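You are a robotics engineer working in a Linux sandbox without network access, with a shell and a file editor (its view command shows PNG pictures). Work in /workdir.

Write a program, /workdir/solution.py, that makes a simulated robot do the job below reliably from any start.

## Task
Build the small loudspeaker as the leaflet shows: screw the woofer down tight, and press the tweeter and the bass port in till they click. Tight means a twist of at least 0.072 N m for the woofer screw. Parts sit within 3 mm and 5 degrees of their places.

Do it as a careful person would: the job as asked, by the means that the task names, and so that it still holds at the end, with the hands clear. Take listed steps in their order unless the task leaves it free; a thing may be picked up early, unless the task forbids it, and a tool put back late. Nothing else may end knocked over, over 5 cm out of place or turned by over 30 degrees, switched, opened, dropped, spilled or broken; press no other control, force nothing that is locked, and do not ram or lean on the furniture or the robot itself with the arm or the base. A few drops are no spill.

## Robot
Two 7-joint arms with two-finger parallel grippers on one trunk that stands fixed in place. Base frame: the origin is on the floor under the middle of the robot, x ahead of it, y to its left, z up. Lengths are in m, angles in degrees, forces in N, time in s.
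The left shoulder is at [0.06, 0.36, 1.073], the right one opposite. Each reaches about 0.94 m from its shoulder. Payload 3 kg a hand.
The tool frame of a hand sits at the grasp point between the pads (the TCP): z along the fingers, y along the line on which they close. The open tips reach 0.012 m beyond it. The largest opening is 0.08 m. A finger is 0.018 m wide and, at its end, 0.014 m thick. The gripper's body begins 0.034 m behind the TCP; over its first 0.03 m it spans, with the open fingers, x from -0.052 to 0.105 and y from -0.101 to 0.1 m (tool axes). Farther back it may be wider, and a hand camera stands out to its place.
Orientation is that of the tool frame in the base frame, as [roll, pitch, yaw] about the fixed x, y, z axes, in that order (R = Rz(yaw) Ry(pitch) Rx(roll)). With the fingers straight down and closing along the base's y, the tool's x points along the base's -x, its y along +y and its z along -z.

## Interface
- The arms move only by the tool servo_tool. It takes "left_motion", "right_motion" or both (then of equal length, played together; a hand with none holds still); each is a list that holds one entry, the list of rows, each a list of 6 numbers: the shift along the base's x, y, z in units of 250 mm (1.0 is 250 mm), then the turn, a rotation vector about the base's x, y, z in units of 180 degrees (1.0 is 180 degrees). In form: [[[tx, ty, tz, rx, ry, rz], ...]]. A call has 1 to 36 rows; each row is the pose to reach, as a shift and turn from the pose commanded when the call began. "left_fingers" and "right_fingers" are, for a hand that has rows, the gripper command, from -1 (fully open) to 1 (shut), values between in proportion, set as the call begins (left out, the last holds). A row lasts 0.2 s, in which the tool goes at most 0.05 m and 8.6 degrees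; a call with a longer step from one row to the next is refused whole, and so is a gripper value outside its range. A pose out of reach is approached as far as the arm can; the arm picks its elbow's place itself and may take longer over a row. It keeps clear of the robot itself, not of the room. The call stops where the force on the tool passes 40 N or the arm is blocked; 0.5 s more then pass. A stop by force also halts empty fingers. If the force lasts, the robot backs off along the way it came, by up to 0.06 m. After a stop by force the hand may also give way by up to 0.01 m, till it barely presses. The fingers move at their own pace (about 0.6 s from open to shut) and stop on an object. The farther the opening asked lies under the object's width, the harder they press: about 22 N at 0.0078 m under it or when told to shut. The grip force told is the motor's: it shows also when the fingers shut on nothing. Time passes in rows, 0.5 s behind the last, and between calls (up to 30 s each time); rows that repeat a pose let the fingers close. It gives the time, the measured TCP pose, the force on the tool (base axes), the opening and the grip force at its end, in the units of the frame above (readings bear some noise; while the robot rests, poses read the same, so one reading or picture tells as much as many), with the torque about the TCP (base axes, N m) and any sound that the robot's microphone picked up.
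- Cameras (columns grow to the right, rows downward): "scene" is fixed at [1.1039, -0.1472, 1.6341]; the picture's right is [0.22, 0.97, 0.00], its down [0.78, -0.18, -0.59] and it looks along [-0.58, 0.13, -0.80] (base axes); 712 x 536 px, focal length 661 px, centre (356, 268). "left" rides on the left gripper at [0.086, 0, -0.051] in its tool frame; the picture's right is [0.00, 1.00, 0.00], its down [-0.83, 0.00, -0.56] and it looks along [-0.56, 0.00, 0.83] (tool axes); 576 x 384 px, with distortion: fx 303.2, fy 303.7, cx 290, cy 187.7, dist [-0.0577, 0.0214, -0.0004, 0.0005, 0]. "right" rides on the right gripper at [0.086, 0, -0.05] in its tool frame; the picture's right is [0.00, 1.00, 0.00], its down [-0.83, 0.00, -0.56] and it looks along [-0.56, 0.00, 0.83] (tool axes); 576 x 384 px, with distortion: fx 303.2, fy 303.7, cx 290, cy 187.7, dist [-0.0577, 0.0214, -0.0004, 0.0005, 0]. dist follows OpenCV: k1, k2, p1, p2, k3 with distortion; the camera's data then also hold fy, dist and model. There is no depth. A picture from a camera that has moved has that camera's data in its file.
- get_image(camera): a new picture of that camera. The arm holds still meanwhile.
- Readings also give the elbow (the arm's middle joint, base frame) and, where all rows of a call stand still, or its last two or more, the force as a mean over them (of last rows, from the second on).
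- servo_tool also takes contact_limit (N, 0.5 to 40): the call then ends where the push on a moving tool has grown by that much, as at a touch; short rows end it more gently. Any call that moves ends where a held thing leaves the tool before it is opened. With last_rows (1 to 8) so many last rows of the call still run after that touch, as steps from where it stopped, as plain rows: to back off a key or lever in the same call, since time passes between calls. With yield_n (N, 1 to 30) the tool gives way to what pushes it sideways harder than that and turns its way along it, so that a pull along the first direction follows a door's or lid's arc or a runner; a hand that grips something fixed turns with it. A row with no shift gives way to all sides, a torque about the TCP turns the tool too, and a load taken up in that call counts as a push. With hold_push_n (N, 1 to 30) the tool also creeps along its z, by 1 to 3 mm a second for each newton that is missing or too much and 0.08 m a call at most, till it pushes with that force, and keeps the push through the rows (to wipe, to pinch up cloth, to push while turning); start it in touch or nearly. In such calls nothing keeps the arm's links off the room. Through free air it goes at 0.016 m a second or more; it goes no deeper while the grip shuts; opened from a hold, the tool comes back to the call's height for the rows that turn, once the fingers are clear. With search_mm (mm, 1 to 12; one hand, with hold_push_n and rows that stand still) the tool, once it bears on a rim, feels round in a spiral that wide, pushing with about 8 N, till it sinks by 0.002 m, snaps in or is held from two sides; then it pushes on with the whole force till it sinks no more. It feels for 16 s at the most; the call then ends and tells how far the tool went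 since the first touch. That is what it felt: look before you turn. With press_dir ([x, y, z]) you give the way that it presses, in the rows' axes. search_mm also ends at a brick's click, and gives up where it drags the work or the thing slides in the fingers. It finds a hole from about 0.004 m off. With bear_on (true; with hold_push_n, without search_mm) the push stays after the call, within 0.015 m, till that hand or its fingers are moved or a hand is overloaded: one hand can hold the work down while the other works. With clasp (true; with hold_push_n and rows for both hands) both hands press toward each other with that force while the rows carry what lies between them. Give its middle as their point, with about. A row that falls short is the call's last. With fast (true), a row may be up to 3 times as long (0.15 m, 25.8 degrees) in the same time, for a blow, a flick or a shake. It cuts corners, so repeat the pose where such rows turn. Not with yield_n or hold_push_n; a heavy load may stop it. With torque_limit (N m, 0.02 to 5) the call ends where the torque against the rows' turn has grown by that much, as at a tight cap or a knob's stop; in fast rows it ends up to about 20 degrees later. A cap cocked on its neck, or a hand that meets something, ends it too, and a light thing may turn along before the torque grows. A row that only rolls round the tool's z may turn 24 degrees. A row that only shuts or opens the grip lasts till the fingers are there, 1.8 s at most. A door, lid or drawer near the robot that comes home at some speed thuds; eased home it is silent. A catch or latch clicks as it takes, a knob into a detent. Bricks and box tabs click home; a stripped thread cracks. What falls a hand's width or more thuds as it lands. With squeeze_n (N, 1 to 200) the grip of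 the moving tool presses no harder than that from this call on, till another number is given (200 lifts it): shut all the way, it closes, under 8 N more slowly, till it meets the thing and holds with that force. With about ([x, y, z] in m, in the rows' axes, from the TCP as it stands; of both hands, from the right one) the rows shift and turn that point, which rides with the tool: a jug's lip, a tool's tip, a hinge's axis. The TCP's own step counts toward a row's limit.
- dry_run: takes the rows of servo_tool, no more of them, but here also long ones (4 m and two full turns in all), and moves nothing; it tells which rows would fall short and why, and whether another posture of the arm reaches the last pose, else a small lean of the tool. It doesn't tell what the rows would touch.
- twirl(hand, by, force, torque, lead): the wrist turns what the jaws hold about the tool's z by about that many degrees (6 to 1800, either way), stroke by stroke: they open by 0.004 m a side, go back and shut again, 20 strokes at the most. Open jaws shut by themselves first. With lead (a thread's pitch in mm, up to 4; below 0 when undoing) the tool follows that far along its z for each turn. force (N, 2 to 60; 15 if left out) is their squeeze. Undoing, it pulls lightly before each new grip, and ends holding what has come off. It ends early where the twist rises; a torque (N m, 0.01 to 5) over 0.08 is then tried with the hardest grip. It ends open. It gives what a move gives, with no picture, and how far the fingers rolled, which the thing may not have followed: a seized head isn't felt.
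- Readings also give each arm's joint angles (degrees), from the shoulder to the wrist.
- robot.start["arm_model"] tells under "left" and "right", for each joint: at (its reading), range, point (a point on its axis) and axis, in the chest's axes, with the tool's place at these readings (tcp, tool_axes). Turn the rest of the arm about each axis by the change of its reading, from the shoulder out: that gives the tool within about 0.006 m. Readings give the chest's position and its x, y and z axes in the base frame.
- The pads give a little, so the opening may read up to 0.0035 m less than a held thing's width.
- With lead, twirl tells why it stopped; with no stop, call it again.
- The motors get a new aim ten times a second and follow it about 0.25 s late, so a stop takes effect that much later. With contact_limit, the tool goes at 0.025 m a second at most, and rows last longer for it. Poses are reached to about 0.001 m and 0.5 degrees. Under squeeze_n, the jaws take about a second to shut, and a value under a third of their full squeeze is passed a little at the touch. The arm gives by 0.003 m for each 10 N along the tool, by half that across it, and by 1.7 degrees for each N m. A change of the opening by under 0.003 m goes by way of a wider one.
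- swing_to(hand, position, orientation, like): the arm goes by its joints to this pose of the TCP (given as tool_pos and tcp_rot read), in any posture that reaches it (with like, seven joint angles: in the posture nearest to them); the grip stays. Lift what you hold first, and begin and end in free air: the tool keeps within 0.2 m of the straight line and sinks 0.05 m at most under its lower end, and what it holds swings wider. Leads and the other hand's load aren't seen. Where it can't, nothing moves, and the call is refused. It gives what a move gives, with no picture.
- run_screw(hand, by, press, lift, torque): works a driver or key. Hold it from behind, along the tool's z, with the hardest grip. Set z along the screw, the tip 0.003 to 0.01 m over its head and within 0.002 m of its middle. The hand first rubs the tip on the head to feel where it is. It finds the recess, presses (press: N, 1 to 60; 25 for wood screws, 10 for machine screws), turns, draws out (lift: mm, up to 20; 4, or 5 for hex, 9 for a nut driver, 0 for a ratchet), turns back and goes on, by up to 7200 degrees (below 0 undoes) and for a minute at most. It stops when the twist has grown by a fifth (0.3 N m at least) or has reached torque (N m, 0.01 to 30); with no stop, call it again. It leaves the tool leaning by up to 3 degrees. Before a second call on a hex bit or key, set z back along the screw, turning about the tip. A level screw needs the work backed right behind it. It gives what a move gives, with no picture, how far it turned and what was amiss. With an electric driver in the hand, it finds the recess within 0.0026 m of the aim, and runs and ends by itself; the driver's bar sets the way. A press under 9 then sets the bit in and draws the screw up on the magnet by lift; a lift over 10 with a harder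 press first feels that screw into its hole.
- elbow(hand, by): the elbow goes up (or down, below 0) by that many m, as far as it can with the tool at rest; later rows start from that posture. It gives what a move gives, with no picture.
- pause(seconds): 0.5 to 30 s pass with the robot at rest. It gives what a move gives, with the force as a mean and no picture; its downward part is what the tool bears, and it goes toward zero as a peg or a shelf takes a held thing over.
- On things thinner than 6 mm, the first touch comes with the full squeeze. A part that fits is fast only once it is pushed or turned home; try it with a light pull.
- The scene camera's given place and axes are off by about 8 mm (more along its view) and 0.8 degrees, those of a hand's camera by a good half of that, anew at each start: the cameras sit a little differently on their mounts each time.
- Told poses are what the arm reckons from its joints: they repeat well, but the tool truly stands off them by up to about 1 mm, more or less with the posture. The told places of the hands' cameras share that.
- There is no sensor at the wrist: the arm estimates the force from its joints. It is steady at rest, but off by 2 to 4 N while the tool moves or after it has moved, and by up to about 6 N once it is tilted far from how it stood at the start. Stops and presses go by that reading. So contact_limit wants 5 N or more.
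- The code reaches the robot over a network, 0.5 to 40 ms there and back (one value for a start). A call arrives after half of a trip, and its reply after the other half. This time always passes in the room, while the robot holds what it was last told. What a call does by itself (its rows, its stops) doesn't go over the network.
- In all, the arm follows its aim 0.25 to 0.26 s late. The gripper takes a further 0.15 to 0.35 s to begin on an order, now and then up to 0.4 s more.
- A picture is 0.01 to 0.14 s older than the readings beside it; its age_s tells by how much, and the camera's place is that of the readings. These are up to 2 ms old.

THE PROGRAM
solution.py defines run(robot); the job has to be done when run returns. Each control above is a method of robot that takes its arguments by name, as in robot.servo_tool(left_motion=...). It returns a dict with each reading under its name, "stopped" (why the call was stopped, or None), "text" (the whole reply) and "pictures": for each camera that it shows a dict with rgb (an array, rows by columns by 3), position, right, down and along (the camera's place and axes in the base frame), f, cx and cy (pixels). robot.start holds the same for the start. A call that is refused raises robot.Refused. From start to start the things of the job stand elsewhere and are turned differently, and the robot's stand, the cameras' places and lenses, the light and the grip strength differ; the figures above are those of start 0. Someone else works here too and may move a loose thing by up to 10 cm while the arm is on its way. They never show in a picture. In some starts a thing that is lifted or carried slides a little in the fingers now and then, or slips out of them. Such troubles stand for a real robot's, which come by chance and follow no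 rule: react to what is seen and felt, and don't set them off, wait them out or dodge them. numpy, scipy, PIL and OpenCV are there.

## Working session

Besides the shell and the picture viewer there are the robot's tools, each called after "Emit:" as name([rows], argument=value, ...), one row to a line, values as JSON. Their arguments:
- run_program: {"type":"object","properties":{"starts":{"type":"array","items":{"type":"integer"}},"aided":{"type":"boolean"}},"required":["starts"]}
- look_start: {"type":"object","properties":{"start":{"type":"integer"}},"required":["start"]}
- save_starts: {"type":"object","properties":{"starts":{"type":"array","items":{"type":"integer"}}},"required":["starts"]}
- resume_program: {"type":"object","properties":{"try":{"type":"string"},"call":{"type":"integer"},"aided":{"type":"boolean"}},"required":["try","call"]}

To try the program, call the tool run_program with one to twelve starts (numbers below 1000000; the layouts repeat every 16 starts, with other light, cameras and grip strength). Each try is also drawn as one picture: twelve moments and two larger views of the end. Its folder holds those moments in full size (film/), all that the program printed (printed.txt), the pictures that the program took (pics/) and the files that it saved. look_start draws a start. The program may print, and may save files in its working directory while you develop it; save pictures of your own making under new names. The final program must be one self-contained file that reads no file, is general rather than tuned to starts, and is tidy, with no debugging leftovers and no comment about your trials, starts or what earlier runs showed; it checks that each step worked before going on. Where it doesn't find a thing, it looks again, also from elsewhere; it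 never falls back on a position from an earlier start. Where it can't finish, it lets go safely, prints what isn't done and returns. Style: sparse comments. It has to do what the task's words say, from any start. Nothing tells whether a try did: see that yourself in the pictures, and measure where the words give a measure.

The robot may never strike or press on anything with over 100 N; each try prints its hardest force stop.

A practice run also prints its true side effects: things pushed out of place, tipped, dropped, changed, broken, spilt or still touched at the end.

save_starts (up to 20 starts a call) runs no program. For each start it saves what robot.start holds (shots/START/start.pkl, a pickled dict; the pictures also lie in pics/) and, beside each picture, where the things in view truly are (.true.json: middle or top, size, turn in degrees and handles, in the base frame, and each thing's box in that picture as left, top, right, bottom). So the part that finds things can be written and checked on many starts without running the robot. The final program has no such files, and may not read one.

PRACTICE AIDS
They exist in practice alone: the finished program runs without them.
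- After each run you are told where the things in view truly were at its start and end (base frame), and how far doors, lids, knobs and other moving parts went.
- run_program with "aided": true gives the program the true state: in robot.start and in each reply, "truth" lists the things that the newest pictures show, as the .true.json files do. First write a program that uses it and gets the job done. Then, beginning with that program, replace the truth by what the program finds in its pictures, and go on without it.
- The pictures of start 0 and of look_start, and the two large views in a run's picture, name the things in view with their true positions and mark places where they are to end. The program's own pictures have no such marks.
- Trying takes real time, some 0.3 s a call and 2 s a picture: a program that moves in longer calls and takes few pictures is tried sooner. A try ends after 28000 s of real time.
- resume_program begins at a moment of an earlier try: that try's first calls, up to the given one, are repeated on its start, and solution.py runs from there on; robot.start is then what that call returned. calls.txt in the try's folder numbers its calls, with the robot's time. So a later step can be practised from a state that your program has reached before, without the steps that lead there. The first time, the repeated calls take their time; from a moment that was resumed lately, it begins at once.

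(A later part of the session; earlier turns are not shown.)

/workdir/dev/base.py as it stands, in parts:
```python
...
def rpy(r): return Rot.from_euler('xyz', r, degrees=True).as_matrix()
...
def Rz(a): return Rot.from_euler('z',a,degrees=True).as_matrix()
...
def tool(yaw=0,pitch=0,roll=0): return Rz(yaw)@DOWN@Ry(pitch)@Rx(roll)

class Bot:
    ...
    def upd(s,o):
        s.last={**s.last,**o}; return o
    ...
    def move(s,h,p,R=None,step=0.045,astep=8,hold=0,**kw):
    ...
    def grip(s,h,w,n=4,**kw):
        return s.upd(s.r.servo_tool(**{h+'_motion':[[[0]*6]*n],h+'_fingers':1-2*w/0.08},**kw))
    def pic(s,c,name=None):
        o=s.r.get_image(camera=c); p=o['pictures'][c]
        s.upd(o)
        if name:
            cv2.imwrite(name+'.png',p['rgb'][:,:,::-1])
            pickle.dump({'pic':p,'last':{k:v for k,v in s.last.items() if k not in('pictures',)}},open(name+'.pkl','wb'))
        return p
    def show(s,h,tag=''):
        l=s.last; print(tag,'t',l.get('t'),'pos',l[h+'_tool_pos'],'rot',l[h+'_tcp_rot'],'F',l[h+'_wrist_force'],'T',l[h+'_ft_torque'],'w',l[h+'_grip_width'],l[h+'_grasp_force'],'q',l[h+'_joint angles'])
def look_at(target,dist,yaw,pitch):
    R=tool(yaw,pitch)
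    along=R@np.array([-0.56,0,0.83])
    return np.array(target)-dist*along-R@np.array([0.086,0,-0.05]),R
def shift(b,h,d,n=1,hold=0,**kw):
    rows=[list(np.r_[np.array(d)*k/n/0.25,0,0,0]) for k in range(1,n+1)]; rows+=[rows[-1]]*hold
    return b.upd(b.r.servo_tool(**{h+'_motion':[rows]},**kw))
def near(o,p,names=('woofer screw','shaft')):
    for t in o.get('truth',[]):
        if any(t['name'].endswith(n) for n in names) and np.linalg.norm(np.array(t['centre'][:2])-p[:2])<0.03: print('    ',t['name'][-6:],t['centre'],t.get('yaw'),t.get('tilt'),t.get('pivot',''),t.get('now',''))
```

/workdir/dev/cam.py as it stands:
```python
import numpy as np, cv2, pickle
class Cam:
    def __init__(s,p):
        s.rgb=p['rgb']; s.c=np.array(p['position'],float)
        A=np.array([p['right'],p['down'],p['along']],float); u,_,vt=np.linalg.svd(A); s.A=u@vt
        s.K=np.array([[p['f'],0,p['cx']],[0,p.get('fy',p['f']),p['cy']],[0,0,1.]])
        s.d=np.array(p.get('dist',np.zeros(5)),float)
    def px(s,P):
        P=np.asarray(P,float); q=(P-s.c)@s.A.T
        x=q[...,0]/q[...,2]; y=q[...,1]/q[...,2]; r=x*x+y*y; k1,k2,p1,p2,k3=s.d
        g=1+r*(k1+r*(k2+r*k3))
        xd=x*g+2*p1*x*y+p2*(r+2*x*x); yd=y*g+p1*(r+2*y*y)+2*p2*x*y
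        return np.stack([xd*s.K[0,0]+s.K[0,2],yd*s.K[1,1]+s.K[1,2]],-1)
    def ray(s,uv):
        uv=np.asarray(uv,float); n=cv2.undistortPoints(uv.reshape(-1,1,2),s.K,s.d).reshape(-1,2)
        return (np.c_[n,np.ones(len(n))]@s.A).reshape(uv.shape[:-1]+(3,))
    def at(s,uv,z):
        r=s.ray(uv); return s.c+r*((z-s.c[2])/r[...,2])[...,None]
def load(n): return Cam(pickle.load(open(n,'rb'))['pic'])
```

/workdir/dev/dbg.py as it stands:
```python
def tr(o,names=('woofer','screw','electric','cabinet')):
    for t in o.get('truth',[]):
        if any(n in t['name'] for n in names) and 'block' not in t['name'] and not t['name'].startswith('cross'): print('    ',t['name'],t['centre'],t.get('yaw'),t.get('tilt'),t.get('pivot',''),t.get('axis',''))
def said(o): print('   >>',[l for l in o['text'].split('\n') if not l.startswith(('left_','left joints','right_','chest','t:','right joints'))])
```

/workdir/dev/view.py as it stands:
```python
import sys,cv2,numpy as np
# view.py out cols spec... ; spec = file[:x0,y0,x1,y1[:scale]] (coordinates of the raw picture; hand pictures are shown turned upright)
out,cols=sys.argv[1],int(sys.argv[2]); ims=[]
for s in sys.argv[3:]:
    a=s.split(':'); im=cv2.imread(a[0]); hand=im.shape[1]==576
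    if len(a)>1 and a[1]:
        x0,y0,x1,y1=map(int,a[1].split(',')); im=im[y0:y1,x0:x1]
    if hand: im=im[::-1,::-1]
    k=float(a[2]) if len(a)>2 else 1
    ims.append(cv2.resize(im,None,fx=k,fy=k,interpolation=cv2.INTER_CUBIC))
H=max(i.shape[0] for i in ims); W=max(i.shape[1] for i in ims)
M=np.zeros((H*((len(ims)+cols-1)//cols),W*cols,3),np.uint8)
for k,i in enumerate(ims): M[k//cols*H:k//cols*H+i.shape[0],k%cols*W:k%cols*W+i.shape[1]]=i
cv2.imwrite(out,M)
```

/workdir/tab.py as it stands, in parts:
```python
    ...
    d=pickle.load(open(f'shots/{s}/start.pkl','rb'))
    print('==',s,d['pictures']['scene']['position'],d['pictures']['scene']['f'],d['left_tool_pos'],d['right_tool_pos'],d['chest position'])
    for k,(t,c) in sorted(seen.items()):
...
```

Emit:
resume_program(try="014_start1", call=48, aided=true)

```text
start 1: the program ran to its end; ended at 66 s after 14 calls; force stops 1, the hardest at 40 N; side effects: nearfield tool power is still touched; picture: runs/015_start1/film.png
truly, at the start (base frame, m): loudspeaker cabinet middle [0.555, -0.012, 0.78], turned 0.0 degrees; woofer middle [0.42, 0.03, 0.753], turned -175.0 degrees; woofer screw middle [0.341, -0.01, 0.74], turned -177.0 degrees; woofer screw middle [0.631, 0.127, 0.74], turned -6.0 degrees; woofer screw middle [0.843, -0.062, 0.74], turned 62.0 degrees; woofer screw middle [0.719, -0.137, 0.74], turned -67.0 degrees; tweeter middle [0.52, 0.165, 0.742], turned -166.0 degrees; bass port middle [0.384, -0.053, 0.762], turned -177.0 degrees; loudspeaker leaflet middle [0.633, 0.342, 0.863], turned 4.0 degrees; electric cross screwdriver middle [0.722, 0.127, 0.889], turned -9.0 degrees; way bar (green end pushed in: it drives in; red: o middle [0.721, 0.123, 0.838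], slid to 0.005 (shut -0.005, open 0.005); electric cross screwdriver shaft middle [0.722, 0.128, 0.785], turned to -0.0 degrees (shut 0.0, open 360.0); yellow screwdriver block middle [0.722, 0.128, 0.765], turned -9.0 degrees; cross screwdriver middle [0.74, -0.1, 0.745], turned 0.0 degrees; woofer screw block middle [0.715, -0.027, 0.742], turned 0.0 degrees; driver valve middle [0.899, -0.092, 0.786], turned -115.0 degrees
truly, at the end (base frame, m): loudspeaker cabinet middle [0.555, -0.012, 0.78], turned 0.0 degrees; woofer middle [0.555, -0.012, 0.819], turned 180.0 degrees; woofer screw middle [0.341, -0.01, 0.74], turned -177.0 degrees; woofer screw middle [0.631, 0.127, 0.74], turned -6.0 degrees; woofer screw middle [0.843, -0.062, 0.74], turned 62.0 degrees; woofer screw middle [0.586, -0.043, 0.827], turned -158.0 degrees; tweeter middle [0.52, 0.165, 0.742], turned -166.0 degrees; bass port middle [0.384, -0.053, 0.762], turned -177.0 degrees; electric cross screwdriver middle [0.587, -0.044, 1.007], turned -20.0 degrees; way bar (green end pushed in: it drives in; red: o middle [0.585, -0.049, 0.956], slid to 0.005 (shut -0.005, open 0.005); electric cross screwdriver shaft middle [0.586, -0.044, 0.903], turned to -2563.3 degrees (shut 0.0, open 360.0); cross screwdriver middle [0.74, -0.1, 0.745], turned 0.0 degrees; woofer screw block middle [0.715, -0.027, 0.742], turned 0.0 degrees; yellow screwdriver block middle [0.722, 0.128, 0.765], turned -9.0 degrees; power valve middle [0.899, -0.012, 0.804], turned -130.0 degrees; power valve middle [0.899, 0.068, 0.804], turned -75.0 degrees
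truly, parts that move: way bar (green end pushed in: it drives in; red: o slides from -5 (shut) to 5 (open) mm: 5 at the start, 5 to 5 on the way, 5 at the end; electric cross screwdriver shaft turns from 0 (shut) to 360 (open) degrees: -0 at the start, -2563.3 to -0 on the way, -2563.3 at the end
0 t 57.2 [0.5859, -0.0443, 1.0299] [-180.0, -0.1, 160.0] F [-2.0, 1.9, 19.1] T [0.15, 0.5, 0.22] []
      screw [0.586, -0.043, 0.828] -145.0 0  
      shaft [0.586, -0.043, 0.885] None None [0.586, -0.043, 0.836] -1518.5
1 t 58.4 [0.5864, -0.0442, 1.0272] [-180.0, 0.4, 160.6] F [0.8, 1.4, 18.2] T [0.14, 0.32, 0.64] []
      screw [0.586, -0.043, 0.827] -135.0 0  
      shaft [0.586, -0.043, 0.883] None None [0.586, -0.043, 0.834] -2290.6
2 t 59.7 [0.5867, -0.0451, 1.0271] [179.9, 0.8, 160.1] F [2.1, 0.9, -0.6] T [-0.23, -0.14, 0.21] ['stops so far: 1, the hardest at 40 N', 'stopped in row 3 (left hand): the force on the tool passed its limit a']
      screw [0.586, -0.043, 0.827] -158.0 0  
      shaft [0.586, -0.043, 0.884] None None [0.586, -0.043, 0.835] -2546.7
0 t 60.8 [0.5866, -0.0448, 1.0264] [179.9, 0.8, 160.0] F [2.3, 1.5, -1.0] T [-0.11, 0.32, 0.17] ['stops so far: 1, the hardest at 40 N']
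1 t 61.8 [0.5866, -0.0448, 1.0263] [179.9, 0.8, 160.0] F [2.1, 1.6, -1.1] T [-0.12, 0.3, 0.16] ['stops so far: 1, the hardest at 40 N']
2 t 62.8 [0.5866, -0.0448, 1.0263] [179.9, 0.8, 160.0] F [2.1, 1.4, -1.6] T [-0.15, 0.27, 0.18] ['stops so far: 1, the hardest at 40 N']
3 t 63.9 [0.5867, -0.0447, 1.0263] [179.9, 0.8, 160.0] F [1.7, 1.4, -1.4] T [-0.11, 0.28, 0.18] ['stops so far: 1, the hardest at 40 N']
4 t 64.9 [0.5866, -0.0448, 1.0263] [179.9, 0.8, 160.0] F [1.6, 1.5, -1.3] T [-0.09, 0.26, 0.19] ['stops so far: 1, the hardest at 40 N']
      screw [0.586, -0.043, 0.827] -158.0 0  
      shaft [0.586, -0.043, 0.883] None None [0.586, -0.043, 0.834] -2563.3
 t 66.3 [0.5866, -0.0449, 1.0461] [-180.0, 0.8, 160.1] F [0.7, 0.7, -4.3] T [-0.05, 0.11, 0.01] ['stops so far: 1, the hardest at 40 N']
      screw [0.586, -0.043, 0.827] -158.0 0  
      shaft [0.586, -0.044, 0.903] None None [0.586, -0.043, 0.854] -2563.3
```

```bash
cd /workdir; cat >> dev/dbg.py <<'E'
def brief(b,h,tag=''):
    l=b.last; print(tag,'t',l['t'],l[h+'_tool_pos'],l[h+'_tcp_rot'],'F',l[h+'_wrist_force'],'T',l[h+'_ft_torque'],[x[:130] for x in l['text'].split('\n') if not x.startswith(('left_','left joints','right_','chest','t:','right joints'))])
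E
cat > dev/e4f.py <<'E'
def run(robot):
    b=Bot(robot); h='left'
    H=np.array([0.586,-0.043])
    b.move(h,[0.5856,-0.0438,1.040],tool(-20)); brief(b,h)
    o=b.upd(robot.run_screw(hand=h,by=3600,press=10)); brief(b,h,'driven'); b.pic('right','d_pick_s'); near(b.last,H)
    shift(b,h,[0,0,0.02],4); brief(b,h); b.pic('right','up'); near(b.last,H)
E
cat dev/base.py dev/dbg.py dev/e4f.py > solution.py
```

```text
(no output)
```

Emit:
resume_program(try="013_start1", call=40, aided=true)

```text
start 1: the program crashed; ended at 51 s after 2 calls; force stops 0; side effects: nearfield tool power is still touched; picture: runs/016_start1/film.png
truly, at the start (base frame, m): loudspeaker cabinet middle [0.555, -0.012, 0.78], turned 0.0 degrees; woofer middle [0.42, 0.03, 0.753], turned -175.0 degrees; woofer screw middle [0.341, -0.01, 0.74], turned -177.0 degrees; woofer screw middle [0.631, 0.127, 0.74], turned -6.0 degrees; woofer screw middle [0.843, -0.062, 0.74], turned 62.0 degrees; woofer screw middle [0.719, -0.137, 0.74], turned -67.0 degrees; tweeter middle [0.52, 0.165, 0.742], turned -166.0 degrees; bass port middle [0.384, -0.053, 0.762], turned -177.0 degrees; loudspeaker leaflet middle [0.633, 0.342, 0.863], turned 4.0 degrees; electric cross screwdriver middle [0.722, 0.127, 0.889], turned -9.0 degrees; way bar (green end pushed in: it drives in; red: o middle [0.721, 0.123, 0.838], slid to 0.005 (shut -0.005, open 0.005); electric cross screwdriver shaft middle [0.722, 0.128, 0.785], turned to -0.0 degrees (shut 0.0, open 360.0); yellow screwdriver block middle [0.722, 0.128, 0.765], turned -9.0 degrees; cross screwdriver middle [0.74, -0.1, 0.745], turned 0.0 degrees; woofer screw block middle [0.715, -0.027, 0.742], turned 0.0 degrees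; driver valve middle [0.899, -0.092, 0.786], turned -115.0 degrees
truly, at the end (base frame, m): loudspeaker cabinet middle [0.555, -0.012, 0.78], turned 0.0 degrees; woofer middle [0.555, -0.012, 0.819], turned 180.0 degrees; woofer screw middle [0.341, -0.01, 0.74], turned -177.0 degrees; woofer screw middle [0.631, 0.127, 0.74], turned -6.0 degrees; woofer screw middle [0.843, -0.062, 0.74], turned 62.0 degrees; woofer screw middle [0.586, -0.043, 0.832], turned -70.0 degrees; tweeter middle [0.52, 0.165, 0.742], turned -166.0 degrees; bass port middle [0.384, -0.053, 0.762], turned -177.0 degrees; electric cross screwdriver middle [0.586, -0.043, 0.999], turned -20.0 degrees; way bar (green end pushed in: it drives in; red: o middle [0.584, -0.048, 0.949], slid to 0.005 (shut -0.005, open 0.005); electric cross screwdriver shaft middle [0.586, -0.043, 0.895], turned to -0.0 degrees (shut 0.0, open 360.0); woofer screw block middle [0.715, -0.027, 0.742], turned 0.0 degrees; cross screwdriver middle [0.74, -0.1, 0.745], turned 0.0 degrees; yellow screwdriver block middle [0.722, 0.128, 0.765], turned -9.0 degrees; power valve middle [0.899, -0.012, 0.804], turned -130.0 degrees; power valve middle [0.899, 0.068, 0.804], turned -75.0 degrees
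truly, parts that move: way bar (green end pushed in: it drives in; red: o slides from -5 (shut) to 5 (open) mm: 5 at the start, 5 to 5 on the way, 5 at the end; electric cross screwdriver shaft turns from 0 (shut) to 360 (open) degrees: -0 at the start, -0 to -0 on the way, -0 at the end
 t 50.8 [0.5856, -0.0439, 1.0401] [179.8, 0.1, 160.0] F [0.7, 1.0, -0.5] T [0.08, 0.09, 0.27] []
Traceback (most recent call last):
  File "solution.py", line 60, in run
    o=b.upd(robot.run_screw(hand=h,by=3600,press=10)); brief(b,h,'driven'); b.pic('right','d_pick_s'); near(b.last,H)
            ~~~~~~~~~~~~~~~^^^^^^^^^^^^^^^^^^^^^^^^^
Refused: null is not a number from 0 to 20
```

```bash
cd /workdir; sed -i 's/by=3600,press=10)/by=7200,press=12,lift=0,torque=0.15)/' dev/e4f.py; cat dev/base.py dev/dbg.py dev/e4f.py > solution.py
```

```text
(no output)
```

Emit:
resume_program(try="013_start1", call=40, aided=true)

```text
start 1: the program ran to its end; ended at 78 s after 5 calls; force stops 1, the hardest at 40 N; side effects: nearfield tool power is still touched; picture: runs/017_start1/film.png
truly, at the start (base frame, m): loudspeaker cabinet middle [0.555, -0.012, 0.78], turned 0.0 degrees; woofer middle [0.42, 0.03, 0.753], turned -175.0 degrees; woofer screw middle [0.341, -0.01, 0.74], turned -177.0 degrees; woofer screw middle [0.631, 0.127, 0.74], turned -6.0 degrees; woofer screw middle [0.843, -0.062, 0.74], turned 62.0 degrees; woofer screw middle [0.719, -0.137, 0.74], turned -67.0 degrees; tweeter middle [0.52, 0.165, 0.742], turned -166.0 degrees; bass port middle [0.384, -0.053, 0.762], turned -177.0 degrees; loudspeaker leaflet middle [0.633, 0.342, 0.863], turned 4.0 degrees; electric cross screwdriver middle [0.722, 0.127, 0.889], turned -9.0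 degrees; way bar (green end pushed in: it drives in; red: o middle [0.721, 0.123, 0.838], slid to 0.005 (shut -0.005, open 0.005); electric cross screwdriver shaft middle [0.722, 0.128, 0.785], turned to -0.0 degrees (shut 0.0, open 360.0); yellow screwdriver block middle [0.722, 0.128, 0.765], turned -9.0 degrees; cross screwdriver middle [0.74, -0.1, 0.745], turned 0.0 degrees; woofer screw block middle [0.715, -0.027, 0.742], turned 0.0 degrees; driver valve middle [0.899, -0.092, 0.786], turned -115.0 degrees
truly, at the end (base frame, m): loudspeaker cabinet middle [0.555, -0.012, 0.78], turned 0.0 degrees; woofer middle [0.555, -0.012, 0.819], turned 180.0 degrees; woofer screw middle [0.341, -0.01, 0.74], turned -177.0 degrees; woofer screw middle [0.631, 0.127, 0.74], turned -6.0 degrees; woofer screw middle [0.843, -0.062, 0.74], turned 62.0 degrees; woofer screw middle [0.586, -0.043, 0.827], turned -160.0 degrees; tweeter middle [0.52, 0.165, 0.742], turned -166.0 degrees; bass port middle [0.384, -0.053, 0.762], turned -177.0 degrees; electric cross screwdriver middle [0.585, -0.043, 1.009], turned -19.0 degrees; way bar (green end pushed in: it drives in; red: o middle [0.584, -0.048, 0.958], slid to 0.005 (shut -0.005, open 0.005); electric cross screwdriver shaft middle [0.586, -0.043, 0.905], turned to -2826.1 degrees (shut 0.0, open 360.0); cross screwdriver middle [0.74, -0.1, 0.745], turned 0.0 degrees; woofer screw block middle [0.715, -0.027, 0.742], turned 0.0 degrees; yellow screwdriver block middle [0.722, 0.128, 0.765], turned -9.0 degrees; power valve middle [0.899, -0.012, 0.804], turned -130.0 degrees; power valve middle [0.899, 0.068, 0.804], turned -75.0 degrees
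truly, parts that move: way bar (green end pushed in: it drives in; red: o slides from -5 (shut) to 5 (open) mm: 5 at the start, 5 to 5 on the way, 5 at the end; electric cross screwdriver shaft turns from 0 (shut) to 360 (open) degrees: -0 at the start, -2826.1 to -0 on the way, -2826.1 at the end
 t 50.8 [0.5856, -0.0439, 1.0401] [179.8, 0.1, 160.0] F [0.7, 1.0, -0.5] T [0.08, 0.09, 0.27] []
driven t 76.3 [0.5851, -0.0438, 1.0276] [179.8, 0.2, 160.7] F [1.4, 0.7, -2.6] T [0.02, 0.25, 0.16] ['stops so far: 1, the hardest at 40 N', 'stopped: the force on the tool passed its limit at 40 N (the readings are from after the stop); the commanded pose is now the meas', 'turned: 0.0']
      screw [0.586, -0.043, 0.827] -160.0 0  
      shaft [0.586, -0.043, 0.885] None None [0.586, -0.043, 0.836] -2826.1
 t 77.7 [0.5851, -0.0439, 1.0472] [179.8, 0.1, 160.7] F [1.0, 0.6, -3.5] T [0.12, 0.12, 0.15] ['stops so far: 1, the hardest at 40 N']
      screw [0.586, -0.043, 0.827] -160.0 0  
      shaft [0.586, -0.043, 0.905] None None [0.586, -0.043, 0.856] -2826.1
```

```bash
cd /workdir; sed -n 26,40p runs/013_start1/calls.txt | tr '\n' ';'; cat > dev/e4g.py <<'E'
def run(robot):
    b=Bot(robot)
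    h='left'; D=np.array([0.722,0.127])
    b.move(h,[*D,1.03],tool(-99)); b.move(h,[*D,0.942],tool(-99),step=0.02); b.move(h,[*D,0.942],tool(-99)); b.grip(h,0,8,squeeze_n=200); b.show(h); b.move(h,[*D,1.10],step=0.02)
    H=np.array([0.586,-0.0432])
    b.move(h,[*H,1.10],tool(-60)); b.move(h,[*H,1.056],tool(-60)); b.move(h,[*H,1.054],tool(-60)); b.pic(h,'d_over'); b.pic('right','d_over_s'); near(b.last,H)
    o=b.upd(robot.run_screw(hand=h,by=3600,press=20,lift=4,torque=0.2)); brief(b,h,'driven'); b.pic('right','d_pick_s'); near(b.last,H)
E
cat dev/base.py dev/dbg.py dev/e4g.py > solution.py
```

```text
26 32.6 s get_image;27 34.7 s servo_tool;28 35.6 s servo_tool;29 35.6 s get_image;30 37.4 s servo_tool;31 39.0 s servo_tool;32 40.5 s servo_tool;33 42.2 s servo_tool;34 44.6 s servo_tool;35 46.9 s servo_tool;36 48.5 s servo_tool;37 49.4 s servo_tool;38 50.1 s servo_tool;39 50.1 s get_image;40 50.2 s get_image;
```

Emit:
resume_program(try="013_start1", call=31, aided=true)

```text
start 1: the program ran to its end; ended at 78 s after 12 calls; force stops 1, the hardest at 40 N; side effects: nearfield tool power is still touched; picture: runs/018_start1/film.png
truly, at the start (base frame, m): loudspeaker cabinet middle [0.555, -0.012, 0.78], turned 0.0 degrees; woofer middle [0.42, 0.03, 0.753], turned -175.0 degrees; woofer screw middle [0.341, -0.01, 0.74], turned -177.0 degrees; woofer screw middle [0.631, 0.127, 0.74], turned -6.0 degrees; woofer screw middle [0.843, -0.062, 0.74], turned 62.0 degrees; woofer screw middle [0.719, -0.137, 0.74], turned -67.0 degrees; tweeter middle [0.52, 0.165, 0.742], turned -166.0 degrees; bass port middle [0.384, -0.053, 0.762], turned -177.0 degrees; loudspeaker leaflet middle [0.633, 0.342, 0.863], turned 4.0 degrees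; electric cross screwdriver middle [0.722, 0.127, 0.889], turned -9.0 degrees; way bar (green end pushed in: it drives in; red: o middle [0.721, 0.123, 0.838], slid to 0.005 (shut -0.005, open 0.005); electric cross screwdriver shaft middle [0.722, 0.128, 0.785], turned to -0.0 degrees (shut 0.0, open 360.0); yellow screwdriver block middle [0.722, 0.128, 0.765], turned -9.0 degrees; cross screwdriver middle [0.74, -0.1, 0.745], turned 0.0 degrees; woofer screw block middle [0.715, -0.027, 0.742], turned 0.0 degrees; driver valve middle [0.899, -0.092, 0.786], turned -115.0 degrees
truly, at the end (base frame, m): loudspeaker cabinet middle [0.555, -0.012, 0.78], turned 0.0 degrees; woofer middle [0.555, -0.012, 0.819], turned -180.0 degrees; woofer screw middle [0.341, -0.01, 0.74], turned -177.0 degrees; woofer screw middle [0.631, 0.127, 0.74], turned -6.0 degrees; woofer screw middle [0.843, -0.062, 0.74], turned 62.0 degrees; woofer screw middle [0.586, -0.043, 0.827], turned -169.0 degrees; tweeter middle [0.52, 0.165, 0.742], turned -166.0 degrees; bass port middle [0.384, -0.053, 0.762], turned -177.0 degrees; electric cross screwdriver middle [0.586, -0.043, 0.987], turned 30.0 degrees; way bar (green end pushed in: it drives in; red: o middle [0.588, -0.048, 0.937], slid to 0.005 (shut -0.005, open 0.005); electric cross screwdriver shaft middle [0.586, -0.043, 0.883], turned to -2455.0 degrees (shut 0.0, open 360.0); woofer screw block middle [0.715, -0.027, 0.742], turned 0.0 degrees; cross screwdriver middle [0.74, -0.1, 0.745], turned 0.0 degrees; yellow screwdriver block middle [0.722, 0.128, 0.765], turned -9.0 degrees; power valve middle [0.899, -0.012, 0.804], turned -130.0 degrees; power valve middle [0.899, 0.068, 0.804], turned -75.0 degrees
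truly, parts that move: way bar (green end pushed in: it drives in; red: o slides from -5 (shut) to 5 (open) mm: 5 at the start, 5 to 5 on the way, 5 at the end; electric cross screwdriver shaft turns from 0 (shut) to 360 (open) degrees: -0 at the start, -2455 to -0 on the way, -2455 at the end
 t 47.1 pos [0.7222, 0.1273, 0.9419] rot [-179.5, 0.1, 80.9] F [1.6, 0.8, 1.1] T [-0.03, 0.01, 0.07] w 0.0418 34.1 q [8.3, 35.4, 13.8, 87.8, -9.1, 58.4, -74.7]
      screw [0.586, -0.043, 0.832] -67.0 0  
      shaft [0.586, -0.043, 0.898] None None [0.587, -0.042, 0.849] -0.0
driven t 78.3 [0.5848, -0.0429, 1.0391] [179.8, 0.9, 120.0] F [1.7, 0.6, -4.5] T [-0.05, 0.23, 0.25] ['stops so far: 1, the hardest at 40 N', 'stopped: the force on the tool passed its limit at 40 N (the readings are from after the stop); the commanded pose is now the meas', 'turned: 0.0']
      screw [0.586, -0.043, 0.827] -169.0 0  
      shaft [0.586, -0.043, 0.883] None None [0.586, -0.043, 0.834] -2455.0
```

```bash
cd /workdir; cat > dev/e5.py <<'E'
def run(robot):
    b=Bot(robot); h='left'
    P=np.array([0.5,0.12,1.05])
    b.move('right',[0.5,-0.3,1.05],tool(90))
    b.move('right',*look_at(P+[-0.02,0,0.05],0.30,90,-56)); b.show('right')
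    b.move(h,P,tool(0),left_fingers=0.5); b.move(h,P,tool(0)); b.pic('right','g0')
    b.move(h,P,tool(-90)); b.move(h,P,tool(-90)); b.pic('right','g90')
    b.grip(h,0.08); b.pic('right','g90o')
    b.move(h,P,tool(90),left_fingers=1);b.move(h,P,tool(90)); b.pic('right','g90c'); b.pic('left','own_closed')
    b.grip(h,0.02); b.pic('left','own_20')
    b.move(h,P,tool(0,-70));b.move(h,P,tool(0,-70)); b.pic('right','gt')
E
cat dev/base.py dev/dbg.py dev/e5.py > solution.py
```

```text
(no output)
```

Emit:
run_program(starts=[0])

```text
start 0: the program ran to its end; ended at 26 s after 19 calls; force stops 0; side effects: none; picture: runs/019_start0/film.png
truly, at the start (base frame, m): loudspeaker cabinet middle [0.555, -0.012, 0.78], turned 0.0 degrees; woofer middle [0.404, -0.02, 0.753], turned 114.0 degrees; woofer screw middle [0.566, -0.139, 0.74], turned 154.0 degrees; woofer screw middle [0.489, 0.136, 0.74], turned -74.0 degrees; woofer screw middle [0.629, 0.003, 0.74], turned 1.0 degrees; woofer screw middle [0.482, -0.067, 0.74], turned -170.0 degrees; tweeter middle [0.394, 0.14, 0.742], turned 108.0 degrees; bass port middle [0.421, 0.076, 0.762], turned 168.0 degrees; loudspeaker leaflet middle [0.674, 0.306, 0.863], turned 15.0 degrees; electric cross screwdriver middle [0.764, 0.071, 0.889], turned 26.0 degrees; way bar (green end pushed in: it drives in; red: o middle [0.767, 0.066, 0.838], slid to 0.005 (shut -0.005, open 0.005); electric cross screwdriver shaft middle [0.764, 0.071, 0.785], turned to -0.0 degrees (shut 0.0, open 360.0); yellow screwdriver block middle [0.764, 0.071, 0.765], turned 26.0 degrees; cross screwdriver middle [0.756, -0.103, 0.745], turned 2.0 degrees; woofer screw block middle [0.715, -0.027, 0.742],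 turned 0.0 degrees
truly, at the end (base frame, m): loudspeaker cabinet middle [0.555, -0.012, 0.78], turned 0.0 degrees; woofer middle [0.404, -0.02, 0.753], turned 114.0 degrees; woofer screw middle [0.566, -0.139, 0.74], turned 154.0 degrees; woofer screw middle [0.489, 0.136, 0.74], turned -74.0 degrees; woofer screw middle [0.629, 0.003, 0.74], turned 1.0 degrees; tweeter middle [0.394, 0.14, 0.742], turned 108.0 degrees; bass port middle [0.421, 0.076, 0.762], turned 168.0 degrees; electric cross screwdriver middle [0.764, 0.071, 0.889], turned 26.0 degrees; way bar (green end pushed in: it drives in; red: o middle [0.767, 0.066, 0.838], slid to 0.005 (shut -0.005, open 0.005); loudspeaker leaflet middle [0.674, 0.306, 0.863], turned 15.0 degrees; electric cross screwdriver shaft middle [0.764, 0.071, 0.785], turned to -0.0 degrees (shut 0.0, open 360.0); yellow screwdriver block middle [0.764, 0.071, 0.765], turned 26.0 degrees; woofer screw block middle [0.715, -0.027, 0.742], turned 0.0 degrees
truly, parts that move: way bar (green end pushed in: it drives in; red: o slides from -5 (shut) to 5 (open) mm: 5 at the start, 5 to 5 on the way, 5 at the end; electric cross screwdriver shaft turns from 0 (shut) to 360 (open) degrees: -0 at the start, -0 to -0 on the way, -0 at the end
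 t 5.0 pos [0.4798, -0.0909, 1.1426] rot [179.7, 56.0, -90.5] F [2.6, -0.2, -1.0] T [0.14, -0.18, 0.55] w 0.08 0.0 q [39.9, -19.6, -19.0, 138.6, 60.5, 53.9, -104.4]
```

```bash
cd /workdir/runs/019_start0; cat > /workdir/dev/ortho.py <<'E'
import sys; sys.path.insert(0,'/workdir/dev')
from cam import *; from base import rpy
def ortho(n,ax,off=0,sg=1):
    d=pickle.load(open(n+'.pkl','rb')); c=Cam(d['pic']); p=np.array(d['last']['left_tool_pos']); R=rpy(d['last']['left_tcp_rot'])
    s=0.00035; u=np.arange(-0.13,0.13,s); v=np.arange(-0.15,0.03,s); U,V=np.meshgrid(u,v)
    Q=np.zeros(U.shape+(3,)); Q[...,ax]=U; Q[...,2]=V; Q[...,1-ax]=off
    m=c.px(Q@R.T+p).astype(np.float32); im=cv2.remap(c.rgb,m[...,0],m[...,1],cv2.INTER_CUBIC)[:,:,::-1]
    im=(255*(im/255.)**0.7).astype(np.uint8).copy()
    for a in np.arange(-0.12,0.13,0.02):
        x=int(round((a+0.13)/s)); cv2.line(im,(x,0),(x,999),(255,0,0),1); cv2.putText(im,str(round(a*1000)),(x+2,12),0,0.4,(0,0,255))
    for a in np.arange(-0.14,0.03,0.02):
        y=int(round((a+0.15)/s)); cv2.line(im,(0,y),(999,y),(255,0,0),1); cv2.putText(im,str(round(a*1000)),(2,y-2),0,0.4,(0,0,255))
    return im
cv2.imwrite('/workdir/pics/a.png',np.vstack([np.hstack([ortho('g0',0),ortho('g90',1)]),np.hstack([ortho('g90o',1),ortho('g90c',1)])]))
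E
python3 /workdir/dev/ortho.py; python3 ../../dev/view.py /workdir/pics/b.png 3 gt.png own_closed.png own_20.png
```

```text
(no output)
```

View /workdir/pics/a.png

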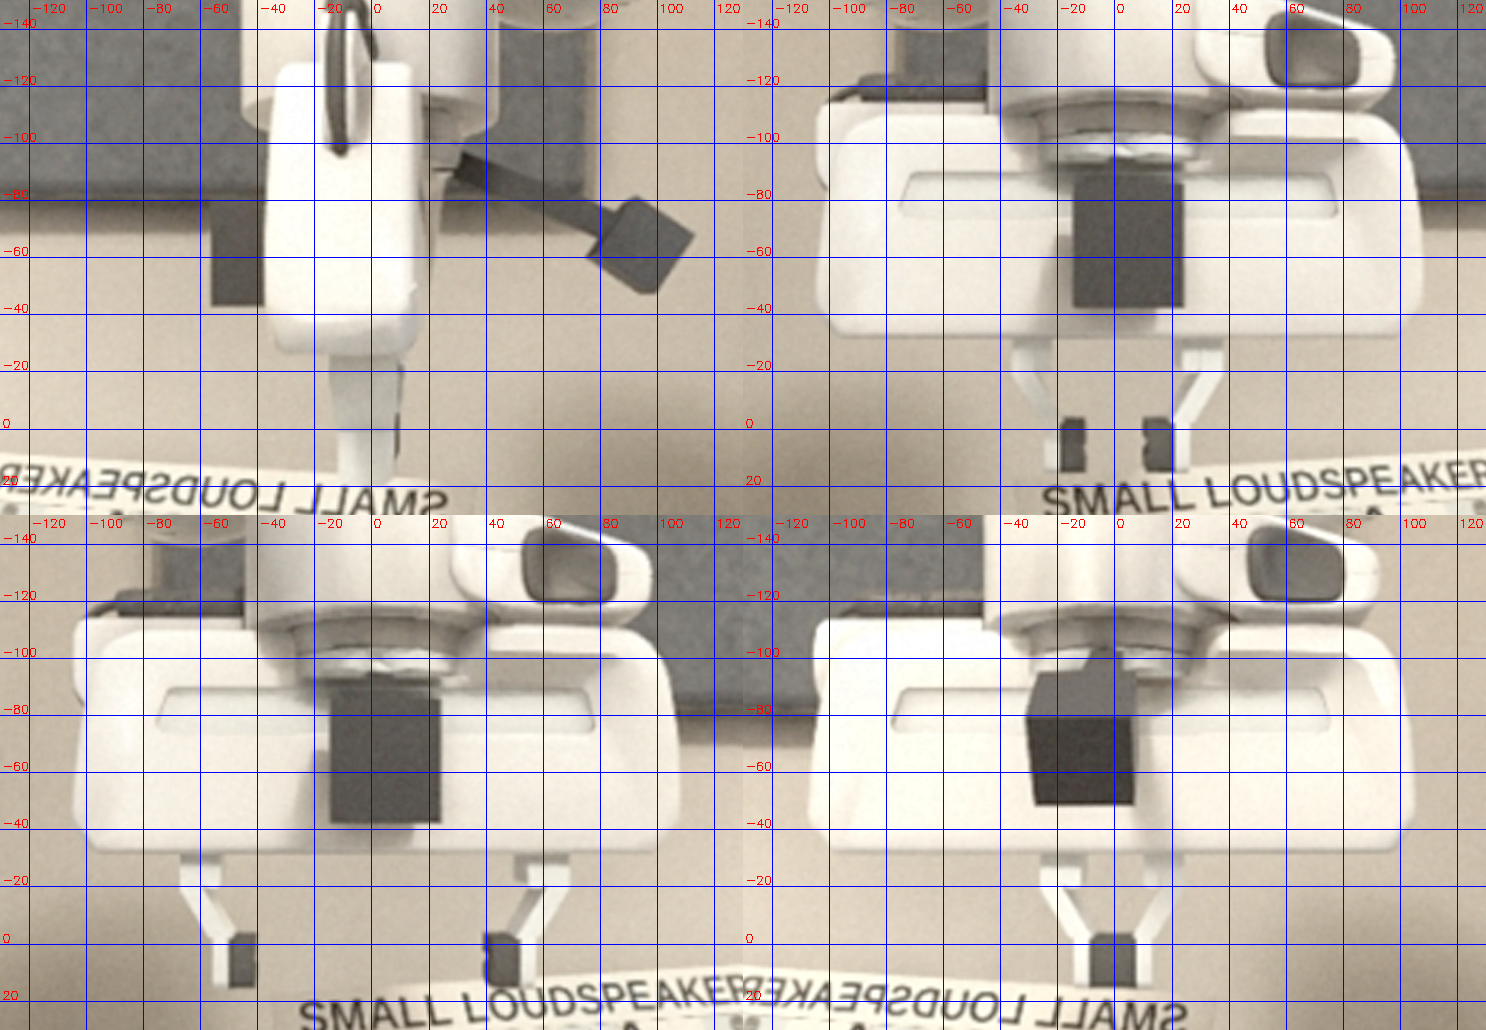

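View /workdir/pics/b.png

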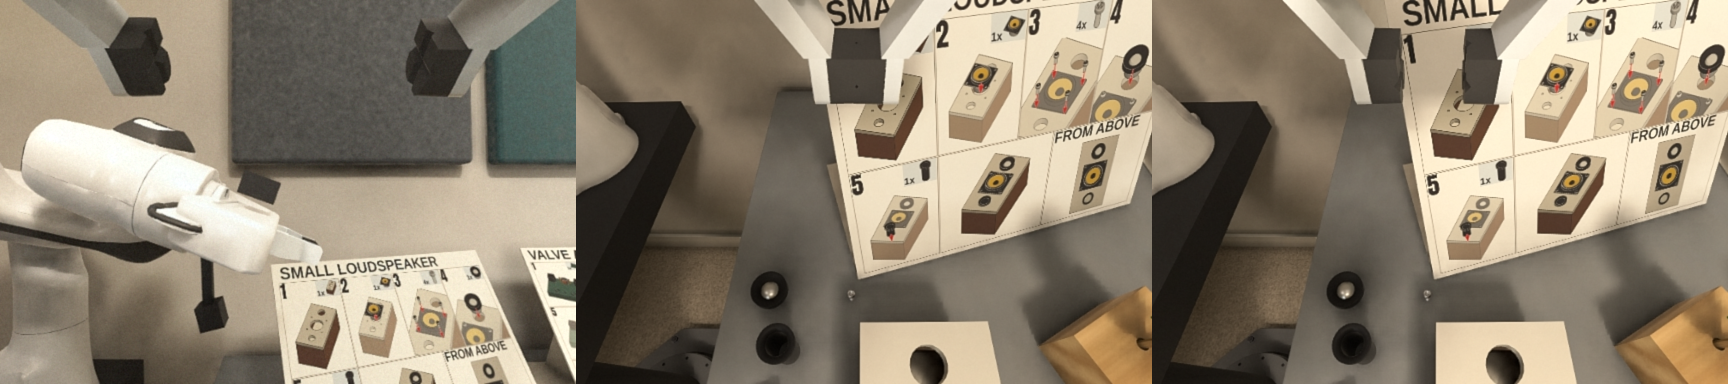

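```bash
cd /workdir/runs/003_start0; python3 - <<'E'
import sys; sys.path.insert(0,'/workdir/dev')
from cam import *; from base import Rz
def fl(u,v,ox=0,oy=0): return np.array([575-(u-ox)/1.4,383-(v-oy)/1.4])
c=load('leaf.pkl')
for p,z in [((84,78),0.995),((712,68),0.995),((136,526),0.73),((702,471),0.73)]:
    P=c.at(fl(*p),z); print(P.round(3), (Rz(-15)@(P-[0.674,0.306,0])).round(3))
import pickle
for s,pts in [(4,[((397,503),0.75),((590,504),0.75),((538,436),0.75)]),(9,[((1149-712,147),0.75),((1273-712,220),0.75),((1314-712,172),0.75)]),(10,[((540,1013-536),0.75),((630,1056-536),0.75),((590,863-536),0.75)])]:
    c=Cam(pickle.load(open(f'/workdir/shots/{s}/start.pkl','rb'))['pictures']['scene'])
    print(s,[c.at(np.array(p,float),z).round(3) for p,z in pts])
c=Cam(pickle.load(open(f'/workdir/shots/12/start.pkl','rb'))['pictures']['scene'])
print('table',c.at(np.array([399,507.]),0.73),c.at(np.array([413,200.]),0.73),c.at(np.array([0,474.]),0.73))
c=load('driver.pkl')
for p in [(1252,838),(1484,901),(1486,850)]: print([c.at(fl(*p,806,538),z).round(3) for z in (0.745,0.75)])
print(c.at(fl(1477,917,806,538),0.73))
import json
for s in range(16):
  for cam in ('scene','left','right'):
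    for t in json.load(open(f'/workdir/shots/{s}/pics/000_{cam}.true.json'))['things']:
        if not any(k in t['name'] for k in ('woofer','tweeter','bass','loudsp','cross','way bar','yellow')) and s in (1,9,12,13): print(s,t['name'],t['centre'],t.get('size'))
E
```

```text
[0.453 0.306 0.995] [-0.214  0.057  0.995]
[0.864 0.414 0.995] [0.211 0.055 0.995]
[0.493 0.157 0.73 ] [-0.213 -0.098  0.73 ]
[0.908 0.271 0.73 ] [ 0.217 -0.094  0.73 ]
4 [array([ 0.852, -0.128,  0.75 ]), array([0.972, 0.083, 0.75 ]), array([0.868, 0.084, 0.75 ])]
9 [array([0.86 , 0.097, 0.75 ]), array([ 0.883, -0.122,  0.75 ]), array([ 0.991, -0.125,  0.75 ])]
10 [array([ 0.88 , -0.003,  0.75 ]), array([ 0.995, -0.005,  0.75 ]), array([0.877, 0.209, 0.75 ])]
table [ 0.33071168 -0.15660526  0.73      ] [ 0.91743239 -0.15387052  0.73      ] [0.32478561 0.36034807 0.73      ]
[array([0.874, 0.075, 0.745]), array([0.868, 0.073, 0.75 ])]
[array([ 0.882, -0.121,  0.745]), array([ 0.876, -0.119,  0.75 ])]
[array([ 0.952, -0.126,  0.745]), array([ 0.945, -0.124,  0.75 ])]
[ 0.87783652 -0.12131136  0.73      ]
1 driver valve [0.899, -0.092, 0.786] [0.03, 0.03, 0.09]
1 driver valve [0.899, -0.092, 0.786] [0.03, 0.03, 0.09]
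1 driver valve [0.899, -0.092, 0.786] [0.03, 0.03, 0.09]
9 driver valve [0.899, -0.092, 0.786] [0.03, 0.03, 0.09]
9 power valve [0.899, -0.012, 0.804] [0.046, 0.046, 0.127]
9 driver valve [0.899, -0.092, 0.786] [0.03, 0.03, 0.09]
9 power valve [0.899, -0.012, 0.804] [0.046, 0.046, 0.127]
9 driver valve [0.899, -0.092, 0.786] [0.03, 0.03, 0.09]
9 power valve [0.899, -0.012, 0.804] [0.046, 0.046, 0.127]
```

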